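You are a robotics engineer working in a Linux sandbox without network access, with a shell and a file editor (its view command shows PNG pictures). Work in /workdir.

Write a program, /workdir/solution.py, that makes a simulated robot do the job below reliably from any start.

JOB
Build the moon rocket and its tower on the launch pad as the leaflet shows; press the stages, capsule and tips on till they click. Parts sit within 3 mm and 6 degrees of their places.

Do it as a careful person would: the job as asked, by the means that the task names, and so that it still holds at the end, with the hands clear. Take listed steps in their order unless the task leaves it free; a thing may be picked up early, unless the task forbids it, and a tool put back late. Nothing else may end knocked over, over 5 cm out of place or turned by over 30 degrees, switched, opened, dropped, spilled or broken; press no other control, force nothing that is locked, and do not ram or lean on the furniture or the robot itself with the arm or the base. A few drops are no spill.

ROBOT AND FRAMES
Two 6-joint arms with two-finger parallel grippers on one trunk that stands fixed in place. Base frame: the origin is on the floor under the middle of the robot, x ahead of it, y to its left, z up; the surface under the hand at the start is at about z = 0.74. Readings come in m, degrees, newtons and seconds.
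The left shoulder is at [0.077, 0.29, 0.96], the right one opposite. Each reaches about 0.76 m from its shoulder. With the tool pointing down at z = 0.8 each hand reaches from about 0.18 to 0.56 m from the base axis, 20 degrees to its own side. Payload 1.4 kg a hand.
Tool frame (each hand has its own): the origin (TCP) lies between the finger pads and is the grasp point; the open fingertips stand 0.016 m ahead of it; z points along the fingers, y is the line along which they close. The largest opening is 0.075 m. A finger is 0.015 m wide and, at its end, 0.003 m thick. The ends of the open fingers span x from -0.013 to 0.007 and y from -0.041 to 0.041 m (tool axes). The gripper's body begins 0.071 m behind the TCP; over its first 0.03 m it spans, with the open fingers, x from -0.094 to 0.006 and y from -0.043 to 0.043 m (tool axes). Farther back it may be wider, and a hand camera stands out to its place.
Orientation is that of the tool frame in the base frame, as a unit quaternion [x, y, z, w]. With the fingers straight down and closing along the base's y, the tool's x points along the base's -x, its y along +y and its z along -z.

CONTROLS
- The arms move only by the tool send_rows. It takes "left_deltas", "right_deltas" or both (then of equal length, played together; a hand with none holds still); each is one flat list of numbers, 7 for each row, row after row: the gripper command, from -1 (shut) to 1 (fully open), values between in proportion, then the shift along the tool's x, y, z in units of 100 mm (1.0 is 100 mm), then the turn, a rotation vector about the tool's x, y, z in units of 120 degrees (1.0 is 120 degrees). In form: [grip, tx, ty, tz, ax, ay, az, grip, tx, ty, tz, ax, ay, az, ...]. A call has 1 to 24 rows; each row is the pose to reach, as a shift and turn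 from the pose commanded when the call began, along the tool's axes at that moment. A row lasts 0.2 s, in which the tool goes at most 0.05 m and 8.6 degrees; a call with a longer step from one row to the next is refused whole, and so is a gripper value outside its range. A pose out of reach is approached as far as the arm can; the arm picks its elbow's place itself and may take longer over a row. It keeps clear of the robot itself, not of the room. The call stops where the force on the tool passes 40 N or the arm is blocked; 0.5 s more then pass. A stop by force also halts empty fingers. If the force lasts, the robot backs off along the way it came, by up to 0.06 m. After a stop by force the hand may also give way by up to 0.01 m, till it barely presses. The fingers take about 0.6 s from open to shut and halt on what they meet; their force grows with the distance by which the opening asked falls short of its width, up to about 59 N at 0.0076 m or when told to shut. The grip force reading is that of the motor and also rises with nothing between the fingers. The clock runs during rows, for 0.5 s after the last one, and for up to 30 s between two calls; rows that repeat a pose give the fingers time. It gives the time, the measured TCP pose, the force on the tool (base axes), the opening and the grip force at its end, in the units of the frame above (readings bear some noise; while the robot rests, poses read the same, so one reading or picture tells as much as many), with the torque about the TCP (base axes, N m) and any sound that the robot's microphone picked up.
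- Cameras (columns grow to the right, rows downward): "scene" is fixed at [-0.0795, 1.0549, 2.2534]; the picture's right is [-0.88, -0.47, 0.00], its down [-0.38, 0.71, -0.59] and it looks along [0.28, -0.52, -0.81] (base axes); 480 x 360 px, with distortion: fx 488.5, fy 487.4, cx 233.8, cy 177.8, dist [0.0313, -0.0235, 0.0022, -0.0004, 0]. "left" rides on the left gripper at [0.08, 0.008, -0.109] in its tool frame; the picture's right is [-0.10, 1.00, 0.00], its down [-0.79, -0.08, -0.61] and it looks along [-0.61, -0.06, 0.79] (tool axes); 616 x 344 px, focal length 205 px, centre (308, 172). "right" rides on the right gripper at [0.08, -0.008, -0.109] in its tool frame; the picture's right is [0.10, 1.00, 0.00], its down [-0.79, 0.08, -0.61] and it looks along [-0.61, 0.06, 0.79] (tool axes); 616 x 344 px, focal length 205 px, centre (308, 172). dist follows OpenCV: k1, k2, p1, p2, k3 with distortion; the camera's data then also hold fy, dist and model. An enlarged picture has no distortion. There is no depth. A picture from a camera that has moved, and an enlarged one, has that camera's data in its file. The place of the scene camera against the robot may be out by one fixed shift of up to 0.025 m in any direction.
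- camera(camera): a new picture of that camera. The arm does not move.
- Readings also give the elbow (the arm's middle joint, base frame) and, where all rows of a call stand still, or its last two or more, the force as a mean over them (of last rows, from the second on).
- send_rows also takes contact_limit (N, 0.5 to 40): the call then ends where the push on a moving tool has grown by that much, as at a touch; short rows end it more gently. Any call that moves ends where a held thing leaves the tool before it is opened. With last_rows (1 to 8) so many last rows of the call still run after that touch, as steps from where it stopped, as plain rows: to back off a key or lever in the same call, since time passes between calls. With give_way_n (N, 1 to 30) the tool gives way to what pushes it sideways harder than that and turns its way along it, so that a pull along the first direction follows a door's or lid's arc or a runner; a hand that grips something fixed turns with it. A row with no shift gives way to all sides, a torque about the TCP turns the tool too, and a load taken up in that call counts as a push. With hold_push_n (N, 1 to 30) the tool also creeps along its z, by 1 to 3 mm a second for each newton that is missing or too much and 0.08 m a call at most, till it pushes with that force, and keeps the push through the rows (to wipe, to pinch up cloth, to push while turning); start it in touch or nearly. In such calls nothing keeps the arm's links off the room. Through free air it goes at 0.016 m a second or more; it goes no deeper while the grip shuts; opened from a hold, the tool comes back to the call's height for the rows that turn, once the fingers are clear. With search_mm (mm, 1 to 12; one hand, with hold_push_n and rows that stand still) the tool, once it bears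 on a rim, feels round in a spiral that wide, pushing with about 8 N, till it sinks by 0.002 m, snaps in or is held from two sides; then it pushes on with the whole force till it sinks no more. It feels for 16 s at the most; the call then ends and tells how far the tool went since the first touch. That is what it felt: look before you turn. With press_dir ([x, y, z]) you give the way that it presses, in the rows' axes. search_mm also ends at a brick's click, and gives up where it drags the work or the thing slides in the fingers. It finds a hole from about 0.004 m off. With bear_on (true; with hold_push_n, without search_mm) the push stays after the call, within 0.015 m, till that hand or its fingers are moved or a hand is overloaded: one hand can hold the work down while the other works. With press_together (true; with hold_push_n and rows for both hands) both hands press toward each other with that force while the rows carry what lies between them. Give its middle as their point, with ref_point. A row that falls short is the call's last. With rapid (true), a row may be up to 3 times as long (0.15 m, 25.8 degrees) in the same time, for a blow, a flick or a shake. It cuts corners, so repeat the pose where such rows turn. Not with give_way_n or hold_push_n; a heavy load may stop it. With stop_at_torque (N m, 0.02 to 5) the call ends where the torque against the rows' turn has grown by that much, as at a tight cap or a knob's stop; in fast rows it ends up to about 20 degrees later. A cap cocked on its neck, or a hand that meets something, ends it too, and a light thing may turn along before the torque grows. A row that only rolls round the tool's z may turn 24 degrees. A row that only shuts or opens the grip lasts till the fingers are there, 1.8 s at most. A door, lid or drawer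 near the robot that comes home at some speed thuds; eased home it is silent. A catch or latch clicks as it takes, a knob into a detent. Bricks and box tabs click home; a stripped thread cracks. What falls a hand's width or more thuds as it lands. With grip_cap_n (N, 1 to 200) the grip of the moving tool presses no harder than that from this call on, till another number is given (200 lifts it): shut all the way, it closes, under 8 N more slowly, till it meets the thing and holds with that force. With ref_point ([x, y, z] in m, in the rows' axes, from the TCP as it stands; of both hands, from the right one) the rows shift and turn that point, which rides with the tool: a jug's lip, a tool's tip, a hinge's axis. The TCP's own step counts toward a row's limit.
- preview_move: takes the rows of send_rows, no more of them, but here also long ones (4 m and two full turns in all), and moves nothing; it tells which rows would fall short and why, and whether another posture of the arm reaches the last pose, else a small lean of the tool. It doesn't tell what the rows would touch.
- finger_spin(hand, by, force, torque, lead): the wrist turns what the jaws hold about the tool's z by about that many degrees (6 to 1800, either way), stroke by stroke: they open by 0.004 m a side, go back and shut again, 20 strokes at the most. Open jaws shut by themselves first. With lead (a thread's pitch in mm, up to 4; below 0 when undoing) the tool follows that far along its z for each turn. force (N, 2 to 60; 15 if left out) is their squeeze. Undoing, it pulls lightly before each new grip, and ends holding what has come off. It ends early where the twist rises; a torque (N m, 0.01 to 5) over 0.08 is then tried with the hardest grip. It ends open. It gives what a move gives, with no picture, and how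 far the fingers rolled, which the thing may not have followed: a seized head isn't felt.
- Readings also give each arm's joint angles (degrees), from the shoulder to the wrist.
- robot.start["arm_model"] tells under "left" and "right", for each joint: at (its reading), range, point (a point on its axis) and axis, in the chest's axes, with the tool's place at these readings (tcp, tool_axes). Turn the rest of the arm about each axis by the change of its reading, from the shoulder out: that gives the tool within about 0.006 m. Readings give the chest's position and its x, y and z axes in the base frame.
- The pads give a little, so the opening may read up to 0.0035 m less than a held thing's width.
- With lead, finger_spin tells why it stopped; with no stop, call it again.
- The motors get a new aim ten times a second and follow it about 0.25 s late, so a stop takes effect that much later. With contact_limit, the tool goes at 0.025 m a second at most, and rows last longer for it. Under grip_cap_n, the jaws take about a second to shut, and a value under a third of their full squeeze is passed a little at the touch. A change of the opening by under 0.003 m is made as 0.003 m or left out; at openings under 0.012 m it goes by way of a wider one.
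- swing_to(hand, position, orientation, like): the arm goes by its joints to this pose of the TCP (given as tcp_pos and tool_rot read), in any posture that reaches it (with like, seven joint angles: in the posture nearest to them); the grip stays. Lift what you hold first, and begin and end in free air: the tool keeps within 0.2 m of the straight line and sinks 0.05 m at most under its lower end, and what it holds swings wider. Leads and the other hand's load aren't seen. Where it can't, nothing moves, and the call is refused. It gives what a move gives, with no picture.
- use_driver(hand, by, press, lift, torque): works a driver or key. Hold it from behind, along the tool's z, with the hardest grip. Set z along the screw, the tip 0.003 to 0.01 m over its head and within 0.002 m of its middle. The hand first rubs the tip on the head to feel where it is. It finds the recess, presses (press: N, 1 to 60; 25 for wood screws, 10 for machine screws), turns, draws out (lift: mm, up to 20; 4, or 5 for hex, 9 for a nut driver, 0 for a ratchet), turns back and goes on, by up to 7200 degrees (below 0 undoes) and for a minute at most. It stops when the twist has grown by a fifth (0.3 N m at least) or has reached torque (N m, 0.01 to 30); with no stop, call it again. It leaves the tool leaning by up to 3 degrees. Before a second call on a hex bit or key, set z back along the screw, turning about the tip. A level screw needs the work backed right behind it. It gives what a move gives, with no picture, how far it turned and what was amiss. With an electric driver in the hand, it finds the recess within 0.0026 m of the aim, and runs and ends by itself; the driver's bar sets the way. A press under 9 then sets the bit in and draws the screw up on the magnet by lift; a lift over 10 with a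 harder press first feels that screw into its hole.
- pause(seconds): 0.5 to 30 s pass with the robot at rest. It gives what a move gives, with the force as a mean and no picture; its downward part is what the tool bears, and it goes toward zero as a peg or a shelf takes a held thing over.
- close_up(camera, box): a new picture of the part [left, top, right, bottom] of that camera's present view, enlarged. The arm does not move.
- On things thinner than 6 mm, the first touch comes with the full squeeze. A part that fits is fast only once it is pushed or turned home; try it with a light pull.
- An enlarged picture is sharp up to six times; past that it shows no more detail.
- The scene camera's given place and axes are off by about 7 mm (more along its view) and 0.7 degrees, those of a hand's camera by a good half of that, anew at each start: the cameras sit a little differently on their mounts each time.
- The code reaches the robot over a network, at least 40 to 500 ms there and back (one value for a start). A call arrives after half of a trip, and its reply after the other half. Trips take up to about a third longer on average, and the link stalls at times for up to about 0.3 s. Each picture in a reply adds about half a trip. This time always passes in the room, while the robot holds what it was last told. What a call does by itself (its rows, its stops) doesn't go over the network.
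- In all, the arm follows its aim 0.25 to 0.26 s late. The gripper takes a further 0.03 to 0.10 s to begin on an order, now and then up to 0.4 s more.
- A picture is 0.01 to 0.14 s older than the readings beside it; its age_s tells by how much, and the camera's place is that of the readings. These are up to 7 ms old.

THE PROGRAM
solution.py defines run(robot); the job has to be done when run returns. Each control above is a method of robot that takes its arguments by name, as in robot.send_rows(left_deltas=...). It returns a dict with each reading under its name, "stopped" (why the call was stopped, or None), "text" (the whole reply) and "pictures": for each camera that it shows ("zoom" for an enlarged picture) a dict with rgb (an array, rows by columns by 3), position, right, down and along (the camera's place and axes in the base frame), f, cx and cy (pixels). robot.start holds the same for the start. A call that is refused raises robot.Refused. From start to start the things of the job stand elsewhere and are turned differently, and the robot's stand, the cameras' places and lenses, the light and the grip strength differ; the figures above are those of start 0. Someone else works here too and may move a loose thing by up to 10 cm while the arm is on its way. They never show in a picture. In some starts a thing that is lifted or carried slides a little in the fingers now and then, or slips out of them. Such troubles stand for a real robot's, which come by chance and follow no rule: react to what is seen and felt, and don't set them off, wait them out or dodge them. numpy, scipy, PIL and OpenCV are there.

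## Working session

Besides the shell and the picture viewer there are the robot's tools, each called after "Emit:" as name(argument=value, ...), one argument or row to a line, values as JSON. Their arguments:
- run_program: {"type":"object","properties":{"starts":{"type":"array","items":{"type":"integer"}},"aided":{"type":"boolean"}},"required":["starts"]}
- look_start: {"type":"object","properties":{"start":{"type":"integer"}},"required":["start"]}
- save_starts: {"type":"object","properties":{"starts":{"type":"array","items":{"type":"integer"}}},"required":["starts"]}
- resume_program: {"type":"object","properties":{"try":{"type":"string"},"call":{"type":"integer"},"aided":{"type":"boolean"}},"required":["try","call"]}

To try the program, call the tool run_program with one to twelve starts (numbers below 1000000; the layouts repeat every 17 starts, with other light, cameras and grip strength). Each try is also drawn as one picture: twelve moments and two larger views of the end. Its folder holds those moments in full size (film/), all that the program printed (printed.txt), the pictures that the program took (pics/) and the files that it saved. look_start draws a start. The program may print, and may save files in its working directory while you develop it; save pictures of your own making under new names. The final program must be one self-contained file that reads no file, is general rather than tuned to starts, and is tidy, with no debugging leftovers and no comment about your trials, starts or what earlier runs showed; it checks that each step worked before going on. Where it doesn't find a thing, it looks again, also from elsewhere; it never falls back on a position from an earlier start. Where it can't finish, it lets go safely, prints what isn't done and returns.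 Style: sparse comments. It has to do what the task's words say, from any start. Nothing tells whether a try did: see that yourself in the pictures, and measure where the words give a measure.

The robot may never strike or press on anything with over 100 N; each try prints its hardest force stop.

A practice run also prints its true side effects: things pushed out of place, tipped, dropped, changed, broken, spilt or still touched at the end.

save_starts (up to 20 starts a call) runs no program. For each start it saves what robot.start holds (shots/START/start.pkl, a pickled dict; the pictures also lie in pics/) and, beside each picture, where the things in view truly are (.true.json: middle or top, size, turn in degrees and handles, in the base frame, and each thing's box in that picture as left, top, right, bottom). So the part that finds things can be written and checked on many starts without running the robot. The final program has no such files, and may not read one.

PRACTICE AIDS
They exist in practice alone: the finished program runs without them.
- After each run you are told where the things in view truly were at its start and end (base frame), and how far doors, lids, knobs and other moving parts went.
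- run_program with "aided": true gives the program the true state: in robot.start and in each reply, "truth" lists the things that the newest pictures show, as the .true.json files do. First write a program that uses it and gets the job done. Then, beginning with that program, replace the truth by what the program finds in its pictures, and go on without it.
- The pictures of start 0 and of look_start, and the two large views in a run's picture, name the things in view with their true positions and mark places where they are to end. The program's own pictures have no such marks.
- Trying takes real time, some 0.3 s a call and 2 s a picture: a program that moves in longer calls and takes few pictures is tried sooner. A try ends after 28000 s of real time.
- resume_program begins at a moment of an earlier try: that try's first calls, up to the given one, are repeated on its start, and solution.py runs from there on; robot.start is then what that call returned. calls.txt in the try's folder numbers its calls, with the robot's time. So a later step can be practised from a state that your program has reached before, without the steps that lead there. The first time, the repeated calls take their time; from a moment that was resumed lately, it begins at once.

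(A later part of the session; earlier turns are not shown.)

```bash
cd /workdir; wc -l dev/*.py | tail -50; cat dev/job.py
```

```text
   217 dev/arm.py
    87 dev/devrun.py
    73 dev/dims.py
     5 dev/ed.py
   251 dev/find.py
    52 dev/fitdims.py
    27 dev/geo.py
   455 dev/job.py
   214 dev/kin.py
   108 dev/parts.py
   280 dev/plan.py
   101 dev/rob.py
   108 dev/room.py
   239 dev/shapes.py
    30 dev/sol_crush.py
    11 dev/sol_dev.py
    28 dev/sol_poke.py
    26 dev/t1.py
     9 dev/t10.py
    15 dev/t11.py
     7 dev/t12.py
    12 dev/t13.py
    10 dev/t14.py
    12 dev/t15.py
    16 dev/t16.py
    27 dev/t17.py
    19 dev/t18.py
    13 dev/t19.py
    23 dev/t2.py
    16 dev/t20.py
    16 dev/t21.py
    15 dev/t22.py
    12 dev/t23.py
    13 dev/t24.py
    42 dev/t25.py
    17 dev/t26.py
    19 dev/t27.py
    10 dev/t3.py
    19 dev/t4.py
    20 dev/t5.py
    38 dev/t6.py
     5 dev/t7.py
    14 dev/t8.py
    14 dev/t9.py
    34 dev/tools.py
   155 dev/vis.py
  2934 total
from plan import *
from contextlib import contextmanager

SURVEY = {'left': [[15, 0, 100, 70, -10, 35], [-40, 20, 80, 80, -30, 105], [25, 30, 65, 80, -10, 100],
                   [20, 30, 60, 80, 0, -40], [30, 25, 80, 75, 35, -100], [-20, -15, 110, 55, 0, -80]],
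          'right': [[10, 5, 95, 75, -15, 10], [5, -5, 115, 60, -35, 100], [45, -5, 115, 20, 10, 100],
                    [15, 20, 75, 80, 10, -30], [35, 30, 70, 80, 25, -95], [5, 25, 75, 70, 5, -80]]}
AROUND = np.array([EX, -EX, EY, -EY, EZ, -EZ])
PARK = {'left': rad([50, -20, 115, 50, 0, 0]), 'right': rad([-12, -25, 120, 55, 0, 0])}


class Step:
    """A step of the leaflet, in mm: the seat on the pad, how deep the part goes on and from how high it comes down."""

    def __init__(self, kind, seat, entry, rise, host):
        self.kind, self.host, self.clicks = kind, host, kind in LEDGES
        self.seat, self.entry, self.rise = turn(2, rad(seat[3])) @ shift(*np.array(seat[:3]) * MM), entry * MM, rise * MM


STEPS = [Step(TAIL, (0, 0, 0, 0), 10.5, 40, PAD),
         *(Step(FIN, (0, 36, 0, yaw), 30, 55, TAIL) for yaw in (0, 180)),
         *(Step(BOOSTER, (36, 0, 0, yaw), 11.4, 65, PAD) for yaw in (0, 180)),
         Step(FIRST, (0, 0, 38, 0), 10, 115, TAIL),
         Step(YOKE, (0, 0, 122, 0), 26, 50, FIRST),
         *(Step(TIP, (x, y, 126, 0), 11, 50, BOOSTER) for x, y in PINS),
         Step(SECOND, (0, 0, 136, 0), 12, 45, FIRST),
         Step(CAPSULE, (0, 0, 182, 0), 9, 35, SECOND),
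         Step(SPIKE, (0, 0, 209, 0), 7, 30, CAPSULE),
         Step(TOWER, (*SOCKET, 0, 0), 13.6, 40, PAD)]


class Thing:
    def __init__(self, kind, T):
        self.kind, self.T, self.step = kind, T, None
        self.lost, self.sought = True, False

    def points(self):
        return apply(self.T, self.kind.skin)


def alike(kind, T, like):
    """Of the poses in which the part looks as it does at T, the one nearest to the other pose."""
    D = inv(T) @ like
    angle = np.arctan2(D[1, 0] - D[0, 1], D[0, 0] + D[1, 1])
    return T @ turn(2, angle - wrap(angle, 2 * np.pi / kind.fold) if kind.fold else angle)


def arm_body(arm, q):
    body, around = Shape(), unit([p for p in product((-1, 0, 1), repeat=3) if any(p)])
    for P, radii in ((hand_points(arm.tool(q), OPEN), HAND[:, 3]), (limb_points(arm, q), LIMB_RADII)):
        P = (P[:, None] + radii[:, None, None] * around).reshape(-1, 3)
        body.solid(P[np.argmax(P @ around.T, 0)] / MM)
    return body.done(), np.eye(4)


class Job:
    def __init__(self, robot):
        self.arms = [Arm(robot, hand) for hand in BASE]
        self.things = [Thing(kind, shift(0.45, 0.1, MAT_Z)) for kind in KIT]
        self.pad, self.room, self.step, self.last = self.things[0], None, None, None

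    # Knowing where things are

    def survey(self):
        self.arms[1].follow([PARK['right']])
        views, corner = [], None
        for arm in self.arms:
            stops = []
            for q in SURVEY[arm.hand]:
                arm.follow([rad(q)])
                tiles = arm.tiles()
                stops.append((arm.q, arm.play, tiles))
            arm.follow([PARK[arm.hand]])
            seen = arm.calibrate(stops)
            own = mat_corner(seen)
            corner = own if corner is None else corner
            arm.shift_frame(corner - own)
            views += [v.posed(shift(*(corner - own)) @ v.T) for v in seen]
        self.room = Room(corner)
        self.room.find_leaflet(views)
        self.room.find_cloth(views)
        for thing in self.search(views, np.zeros(2), 1):
            if thing.kind in STANDS:
                self.room.fixtures.append((STANDS[thing.kind], thing.T))

    def search(self, views, centre, radius, level=None):
        found, search = [], Search(self.room, views, centre - radius, centre + radius, self.bodies(), level)
        for kind, fit in search.find([t.kind for t in self.things if t.lost]):
            thing = min((t for t in self.things if t.lost and t.kind is kind), key=lambda t: norm((t.T - fit.T)[:2, 3]))
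            if thing is self.pad:
                self.move_pad(kind.resting(fit.T, self.room))
            thing.T, thing.lost, thing.sought = kind.resting(fit.T, self.room), False, False
            found.append(thing)
        return found

    def look_round(self, point, count=3):
        """Pictures of a place from several sides."""
        rng, choices, views, sides = np.random.default_rng(len(self.arms[0].cal.seen)), [], [], [EZ * -1]
        for arm in self.arms:
            qs = rng.uniform(rad([-80, -25, 50, -20, -50, -110]), rad([80, 50, 130, 80, 50, 110]), (20000, 6))
            C = arm.cal.camera(qs)
            away, local = C[:, :3, 3] - point, apply(inv(C), point[None])[:, 0]
            good = norm(unit(local) - (0, -0.35, 0.94), axis=1) < 0.3
            good &= (np.abs(norm(away, axis=1) - 0.27) < 0.06) & (unit(away)[:, 2] > 0.6) & (leeway(arm.hand, qs) > rad(5))
            qs, away = qs[good][:150], away[good][:150]
            free = self.space(arm).along(arm, qs) > 0.025 if len(qs) else []
            choices += [(arm, q, side) for q, side in zip(qs[free], unit(away[free]))]
        while choices and len(sides) <= count:
            arm, q, side = choices.pop(int(np.argmax([norm(c[2] - sides, axis=1).min() + c[2][2] for c in choices])))
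            self.clear_way(arm)
            if self.space(arm).route(arm, q) is not None:
                self.go(arm, q, OPEN)
                views += arm.recalibrate(arm.tiles())
                sides.append(side)
        return views

    def seek(self, thing):
        """Looks for a lost thing: round its last place, then all over the table."""
        patches = [(*(self.room.low + (0.16, y)), MAT_Z) for y in (0.05, 0.28, 0.52, 0.75)]
        last, views = np.r_[thing.T[:2, 3], np.clip(thing.T[2, 3] - 0.08, MAT_Z, 0.86)], []
        for point in [last] + sorted(np.array(patches), key=lambda p: norm(p - last)):
            fresh = self.look_round(point)
            fit = self.measure(thing, views_of(thing.points(), fresh), 0.004, 0.002)
            if self.perched(thing, self.step) and fit.score > thing.kind.need + 0.1 and fit.count > 40:
                thing.T, thing.lost = fit.T, False
                return
            for other in self.things:
                if not other.lost and not other.step and norm((other.T[:3, 3] - point)[:2]) < 0.16:
                    fit = self.measure(other, views_of(other.points(), fresh), 0.004, 0.002)
                    other.lost = fit.count > 80 and fit.score < 0.7 * other.kind.need
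            views += fresh
            self.search(views, point[:2], 0.2 if point is last else 0.3)
            for support in self.assembly():
                if thing.lost and not self.pad.lost and support.kind in (PAD, YOKE) and norm((support.T[:3, 3] - point)[:2]) < 0.3:
                    self.search(views, support.T[:2, 3], support.kind.shape.radius, support.T[2, 3] + 0.004 * (support.kind is YOKE))
            if not thing.lost:
                return
        thing.sought = True

    def bodies(self, *skip):
        return [(t.kind.shape, t.T) for t in self.things if t not in skip and not t.lost]

    def screens(self, *skip):
        return [(shape, T, -0.001) for shape, T in self.bodies(*skip)]

    def assembly(self):
        return [t for t in self.things if t.step or t is self.pad]

    def move_pad(self, T):
        change = T @ inv(self.pad.T)
        for thing in self.assembly():
            thing.T = change @ thing.T

    def measure(self, thing, views, reach, loose, steps=()):
        if not views:
            return Fit(thing.T, 0.0, 0, None)
        spread = (loose, loose, 0.0008, 0.03, 0.03, 30 * loose)
        return fit_round(thing.kind.shape, thing.T, thing.kind.need + 0.1, steps, views, spread, reach, self.screens(thing))

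    def sight(self, arm, thing, reach, loose):
        """Takes a close look at a part that is to be picked up."""
        fit = self.measure(thing, [arm.look(thing.points(), 2000 * reach + 4)], reach, loose, reach * AROUND[:4])
        if fit.score < thing.kind.need or fit.count < 15:
            thing.lost = True
            raise Setback('the %s is not where it was' % thing.kind.name)
        thing.T = alike(thing.kind, fit.T, thing.T)

    def sight_pad(self, arm):
        """The pad's pose as the arm sees it from where it is."""
        built = self.assembly()
        group = Group([(t.kind.shape, inv(self.pad.T) @ t.T) for t in built], np.zeros(3))
        views = arm.recalibrate([arm.look(np.vstack([t.points() for t in built]), 12)])
        screens = self.screens(arm.held, *built) + [(arm.held.kind.shape, arm.tool() @ arm.hold, -0.002)]
        fit = fit_round(group, self.pad.T, 0.42, 0.008 * AROUND, views, (0.004, 0.004, 0.002, 0.008, 0.008, 0.03), 0.008, screens, 500)
        if fit.score < 0.3:
            self.pad.lost = fit.count > 100
            raise Setback('the pad is not where it was')
        self.move_pad(fit.T)
        return fit.T

    def sight_host(self, arm, step, goal):
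        """The part's seat, from a close look at what it goes on."""
        thing, kind = arm.held, step.kind
        host = min((t for t in self.assembly() if t.kind is step.host), key=lambda t: norm((t.T - goal)[:2, 3]))
        nominal = self.pad.T @ (host.step.seat if host.step else np.eye(4))
        around = apply(shift(z=step.entry) @ goal, kind.skin[kind.skin[:, 2] < 0.02] * (1.6, 1.6, 0))
        views = [arm.look(np.vstack([apply(arm.tool() @ arm.hold, kind.skin), around, around - 0.02 * EZ]), 14)]
        self.check_hold(arm, views)
        held = [(kind.shape, arm.tool() @ arm.hold, -0.001)]
        spread = (0.0012, 0.0012, 0.0004, 0.005, 0.005, 0.03 if host.step else 0.005)
        fit = fit_pose(host.kind.shape, host.T, views, spread, 0.003, self.screens(thing, host) + held)
        return alike(host.kind, fit.T, nominal) @ inv(nominal) @ goal

    def check_hold(self, arm, views=None, fresh=False):
        """Measures how the part sits in the fingers; a change within the picture's doubt is left out."""
        views = views or [arm.look(apply(arm.tool() @ arm.hold, arm.held.kind.skin), 18)]
        kind, T, screens = arm.held.kind, arm.tool(), self.screens(arm.held)
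        spread = np.array([0.0015, 0.0005, 0.0015, 0.03, 0.06, 0.03])
        fit = fit_pose(kind.shape, T @ arm.hold, views, spread, 0.004, screens, axes=T[:3, :3])
        first = fit.score
        if first < kind.need + 0.12:
            for angle, (x, z) in product(rad([0, 12, -12, 28, -28]), ((0, 0), (0, 0.006), (0.006, 0.002), (-0.006, 0.002))):
                other = fit_pose(kind.shape, T @ shift(x, 0, z) @ turn(1, angle) @ arm.hold, views, 2.5 * spread, 0.005, screens, 200, T[:3, :3])
                fit = other if other.score > max(fit.score, first + 0.15) and other.count > 0.5 * fit.count else fit
        if fit.score < 0.8 * kind.need:
            raise Setback('the %s has shifted in the fingers' % kind.name)
        found, middle = alike(kind, fit.T, T @ arm.hold), shift(*kind.shape.middle)
        change = gap(T @ arm.hold @ middle, found @ middle)
        if fresh or change @ np.linalg.solve(fit.cov, change) > 9:
            arm.hold = inv(T) @ found

    # Moving through the room

    def robot_bodies(self, arm, parked=False):
        return [(TRUNK, arm.cal.base())] + [arm_body(a, PARK[a.hand] if parked else a.q) for a in self.arms if a is not arm]

    def space(self, arm, *skip, parked=False):
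        robot = self.robot_bodies(arm, parked) if arm else []
        return Space(self.room, self.bodies(*skip) + self.room.fixtures + self.room.leaflet + robot)

    def go(self, arm, goal, opening=None):
        """Through free air to the joint angles or the pose."""
        goal = arm.joints(goal) if goal.ndim > 1 else goal
        arm.opening = opening or arm.opening
        way = None if np.isnan(goal).any() else self.space(arm, arm.held).route(arm, goal)
        if way is None:
            raise Setback('there is no free way for the %s hand' % arm.hand)
        if not arm.follow(way, 0.03 if arm.held else 0.04):
            raise Setback('the %s hand was stopped: %s' % (arm.hand, arm.stopped))

    def clear_way(self, arm=None):
        for other in self.arms:
            if other is not arm and np.abs(other.q - PARK[other.hand]).max() > rad(5):
                self.go(other, PARK[other.hand])

    def planner(self, thing, holds=HOLDS):
        spaces = {None: self.space(None, thing)}
        for arm in self.arms:
            spaces[arm] = self.space(arm, thing, parked=True)
            spaces[arm, 'robot'] = Space(self.room, self.robot_bodies(arm, True))
        return Planner(self.arms, holds[thing.kind], spaces)

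    # Handling parts

    def widest(self, thing, T, width, gaps):
        """The opening that leaves the fingers most room on both their sides."""
        openings = np.minimum(width + 2 * np.array(gaps), OPEN)
        space = self.space(None, thing)
        free = np.min([space.hand(np.tile(T @ shift(z=-back), (len(gaps), 1, 1)), openings, floor=4) for back in (0, 0.01, 0.025)], 0)
        return openings[np.argmax(np.minimum(free, (openings - width) / 2))]

    @contextmanager
    def approach(self, thing, move, opening):
        """Brings the hand up to the part by sight and gives the pose to take; backs off after a setback."""
        arm, thing.T = move.arm, move.start
        self.go(arm, thing.T @ move.H @ shift(z=-BACK), opening)
        arm.recalibrate([arm.picture(arm.pixels(apply(thing.T, thing.kind.shape.middle)), 2.0)])
        self.sight(arm, thing, 0.006, 0.004)
        try:
            arm.reach(thing.T @ move.H @ shift(z=-0.02), 0.012)
            self.sight(arm, thing, 0.003, 0.002)
            yield thing.T @ move.H
        except Setback:
            arm.line(thing.T @ move.H @ shift(z=-BACK), 0.012)
            raise

    def pick(self, thing, move):
        arm, kind = move.arm, thing.kind
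        opening = self.widest(thing, move.start @ move.H, move.width, (0.002, 0.003, 0.004, 0.006, 0.008, 0.01))
        with self.approach(thing, move, opening) as grasp:
            arm.reach(grasp @ shift(z=-0.008), 0.006)
            arm.reach(grasp, 0.004)
            arm.settle(grasp, 0.0018, 2)
            arm.grip(0)
            if not max(0.002, move.width - 0.005) < arm.width < move.width + 0.003:
                arm.grip(opening)
                raise Setback('the fingers closed beside the ' + kind.name)
        arm.held, arm.hold = thing, inv(arm.tool()) @ thing.T
        arm.hold = shift(y=(inv(move.H) - arm.hold)[1, 3]) @ arm.hold
        arm.line(shift(z=LIFT) @ grasp, 0.008)
        arm.line(shift(z=LIFT + 0.01) @ grasp @ shift(z=-0.025))
        self.check_hold(arm, fresh=True)

    def let_go(self, arm):
        thing, T = arm.held, arm.tool()
        thing.T, arm.held = T @ arm.hold, None
        arm.grip(self.widest(thing, T, arm.width + 0.002, (0.002, 0.003, 0.004, 0.006)), 3)

    def back_off(self, arm):
        arm.line(arm.tool() @ shift(z=-BACK), 0.012)

    def set_down(self, move, careful=True):
        arm, thing = move.arm, move.arm.held
        end = alike(thing.kind, move.end, move.end @ move.H @ arm.hold) @ inv(arm.hold)
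        self.go(arm, shift(z=LIFT + 0.01) @ end @ shift(z=-0.025))
        arm.recalibrate([arm.picture(arm.pixels(apply(move.end, thing.kind.shape.middle)), 2.0)])
        if careful:
            self.check_hold(arm)
        end = alike(thing.kind, move.end, end @ arm.hold) @ inv(arm.hold)
        arm.line(shift(z=0.007) @ end, 0.008)
        arm.line(shift(z=-0.002) @ end, 0.003, free=False)
        self.let_go(arm)
        thing.T = shift(*(thing.T[:3, 3] - move.end[:3, 3]) * (1, 1, 0)) @ move.rest
        self.back_off(arm)

    def free_hands(self):
        for arm in self.arms:
            if arm.held:
                move = self.planner(arm.held).way_out(arm)
                if move is None:
                    spot = shift(*self.planner(arm.held).spots(1)[0] - (arm.tool() @ arm.hold)[:3, 3]) @ arm.tool()
                    lowest = min(apply(spot @ arm.hold, arm.held.kind.skin)[:, 2].min(), (hand_points(spot, arm.width)[:, 2] - HAND[:, 3]).min())
                    end = shift(z=MAT_Z + 0.002 - lowest) @ spot @ arm.hold
                    move = Move(arm, inv(arm.hold), arm.width, None, end, end, 0)
                self.set_down(move, False)

    def lower(self, arm, aim, step):
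        """Feeds the part down, wiggling it where it sticks. True once it is in."""
        def height():
            return (arm.tool() @ arm.hold - aim)[2, 3]
        end = aim @ inv(arm.hold)
        while height() > (0.5 * step.entry if step.clicks else 0.0015):
            before = height()
            enough = max(before - 0.003, 0.0015)
            arm.line(shift(z=max(before - 0.008, -0.003)) @ end, 0.003, free=False)
            if height() > enough:
                ahead = unit(np.r_[(aim - arm.tool() @ arm.hold)[:2, 3], 0])
                sways = [ahead, ahead, np.cross(EZ, ahead), -ahead, -ahead, np.cross(ahead, EZ), ahead, 0, 0]
                arm.push(shift(z=height() - 0.003) @ end, [2.2 * sway - 2.5 * EZ for sway in sways])
                if height() > enough:
                    return height() < min(0.003, 0.35 * step.entry)
        return True

    def press(self, arm, T, point, forces, opening=None):
        """Presses harder and harder till the part clicks or the hand gives way, then eases off."""
        for force in forces:
            firm = arm.push(T, [-EZ * f for f in (force - 2.5, force - 1, force, force)], point)
            if not firm or self.clicked() or norm(gap(T, arm.tool())[:3]) > 0.004 + 0.00045 * force:
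                break
        if firm and force > 5:
            firm = arm.push(T, [-EZ * f for f in np.linspace(force, 3, int(force / 4) + 2)[1:]], point)
        arm.push(T if firm else arm.tool(), [0 * EZ, 2 * EZ], point, opening)

    def press_home(self, thing, move):
        """Presses a part that sits on its seat with the fingertips on its ledge, where they cannot slide."""
        arm = move.arm
        with self.approach(thing, move, move.width + 0.008) as T:
            arm.reach(shift(z=0.004) @ T, 0.005)
            arm.settle(shift(z=0.004) @ T, 0.0015)
            arm.grip(move.width, 3)
            arm.line(T, 0.002, free=False)
            self.press(arm, T, apply(T, 0.016 * EZ), (4, 10, 16, 20, 24, 27, 30, 33, 36), move.width + 0.006)
        self.back_off(arm)
        if not self.clicked():
            raise Setback('the %s has not clicked' % thing.kind.name)

    def seat(self, step, move):
        arm, thing, kind = move.arm, move.arm.held, step.kind
        spin = inv(self.pad.T @ step.seat) @ alike(kind, move.end, move.end @ move.H @ arm.hold)
        berth = shift(y=0.003 * (kind is FIN))
        self.go(arm, shift(z=step.rise) @ self.pad.T @ step.seat @ spin @ berth @ inv(arm.hold))
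        self.check_hold(arm)
        goal, allowance = self.sight_pad(arm) @ step.seat @ spin, np.zeros(3)
        end = goal @ inv(arm.hold)
        if not joint_room(arm.joints(end)) > 0 or self.space(None, thing).hand(end[None], arm.width + 0.001)[0] < -0.0025:
            raise Setback('the %s cannot be put on as it sits in the fingers' % kind.name)
        arm.settle(shift(z=step.rise) @ goal @ berth @ inv(arm.hold), 0.002, 2)
        try:
            arm.reach(shift(z=step.entry + 0.009) @ goal @ berth @ inv(arm.hold), 0.008)
            for attempt in range(10):
                aim = self.sight_host(arm, step, goal)
                scatter = 0.0007 * np.sqrt(max(0, attempt - 1)) * np.array([np.cos(2.4 * attempt), np.sin(2.4 * attempt), 0])
                arm.line(shift(*allowance + scatter + (step.entry + 0.003) * EZ) @ aim @ inv(arm.hold), 0.004)
                if self.lower(arm, shift(*allowance + scatter) @ aim, step):
                    break
                allowance = (allowance + 0.6 * (aim[:3, 3] + scatter - (arm.tool() @ arm.hold)[:3, 3]) * (1, 1, 0)).clip(-0.004, 0.004)
                arm.line(shift(z=step.entry + 0.009 - (arm.tool() @ arm.hold - aim)[2, 3]) @ arm.tool(), 0.005, free=False)
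            else:
                raise Setback('the %s does not go on' % kind.name)
            end = shift(*(arm.tool() @ arm.hold - aim)[:2, 3] / 2) @ aim @ inv(arm.hold)
            self.press(arm, end, aim[:3, 3], (5, 10, 14) if step.clicks else (4,))
        except Setback:
            arm.line(shift(z=step.rise - (arm.tool() @ arm.hold - goal)[2, 3]) @ arm.tool(), 0.008)
            raise
        self.let_go(arm)
        thing.T = aim
        self.back_off(arm)
        self.confirm(arm, thing, step)

    def confirm(self, arm, thing, step):
        """Checks that the part has stayed on its seat and is home."""
        aim = thing.T
        fit = fit_pose(thing.kind.shape, aim, [arm.look(thing.points(), 14)], (0.002,) * 3 + (0.04,) * 3, 0.004, self.screens(thing))
        off = gap(aim, fit.T)
        if not self.clicked():
            if fit.score < 0.7 * thing.kind.need and fit.count > 15:
                thing.lost = True
                raise Setback('the %s has not stayed on' % thing.kind.name)
            if step.clicks or off[2] > 0.003 or norm(off[:2]) > 0.004 or norm(off[3:5]) > rad(6):
                thing.T = fit.T
                raise Setback('the %s is not home yet' % thing.kind.name)
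        thing.T, thing.step = moved(aim, off * (1, 1, 0, 0, 0, 1)), step

    # The job

    def clicked(self):
        return any(arm.clicked for arm in self.arms)

    def perched(self, thing, step):
        """Whether a part that has to click sits on its seat."""
        D = inv(self.pad.T @ step.seat) @ thing.T
        return step.clicks and norm(D[:2, 3]) < 0.007 and -0.005 < D[2, 3] < 0.6 * step.entry and D[2, 2] > 0.98

    def advance(self, step, shunned):
        """One move of a part: to its seat, to a spot from where it gets there, or down on its seat."""
        self.free_hands()
        for thing in self.things:
            if thing.lost and (not thing.sought or thing is self.pad):
                self.seek(thing)
        parts = [t for t in self.things if t.kind is step.kind and not t.step]
        if all(t.lost for t in parts):
            self.seek(parts[0])
        parts = [t for t in parts if not t.lost and not self.pad.lost]
        for thing in sorted(parts, key=lambda t: (t is not self.last, norm((t.T - self.pad.T)[:2, 3]))):
            if self.perched(thing, step) and self.clicked():
                thing.T, thing.step = self.pad.T @ step.seat, step
                return
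            pressing = self.perched(thing, step) and sum(m.end is None for m in shunned[-3:]) < 3
            planner = self.planner(thing, LEDGES if pressing else HOLDS)
            move = planner.visit(thing.T, step, shunned) if pressing else planner.plan(thing.T, self.pad.T @ step.seat, step, shunned)
            if move:
                break
        else:
            raise Impasse('the %s %s' % (step.kind.name, 'cannot be brought to its seat' if parts else 'or the pad is nowhere to be seen'))
        self.last = thing
        shunned.append(move)
        self.clear_way(move.arm)
        if pressing:
            return self.press_home(thing, move)
        self.pick(thing, move)
        self.seat(step, move) if move.rest is None else self.set_down(move)
        shunned.pop()

    def do(self, step):
        self.step, shunned, tries = step, [], 0
        for arm in self.arms:
            arm.clicked = False
        while not any(t.step is step for t in self.things):
            tries += 1
            if tries > 16:
                raise Impasse('the %s would not go on' % step.kind.name)
            try:
                self.advance(step, shunned)
            except Setback as why:
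                print('%s; trying again' % why)
```

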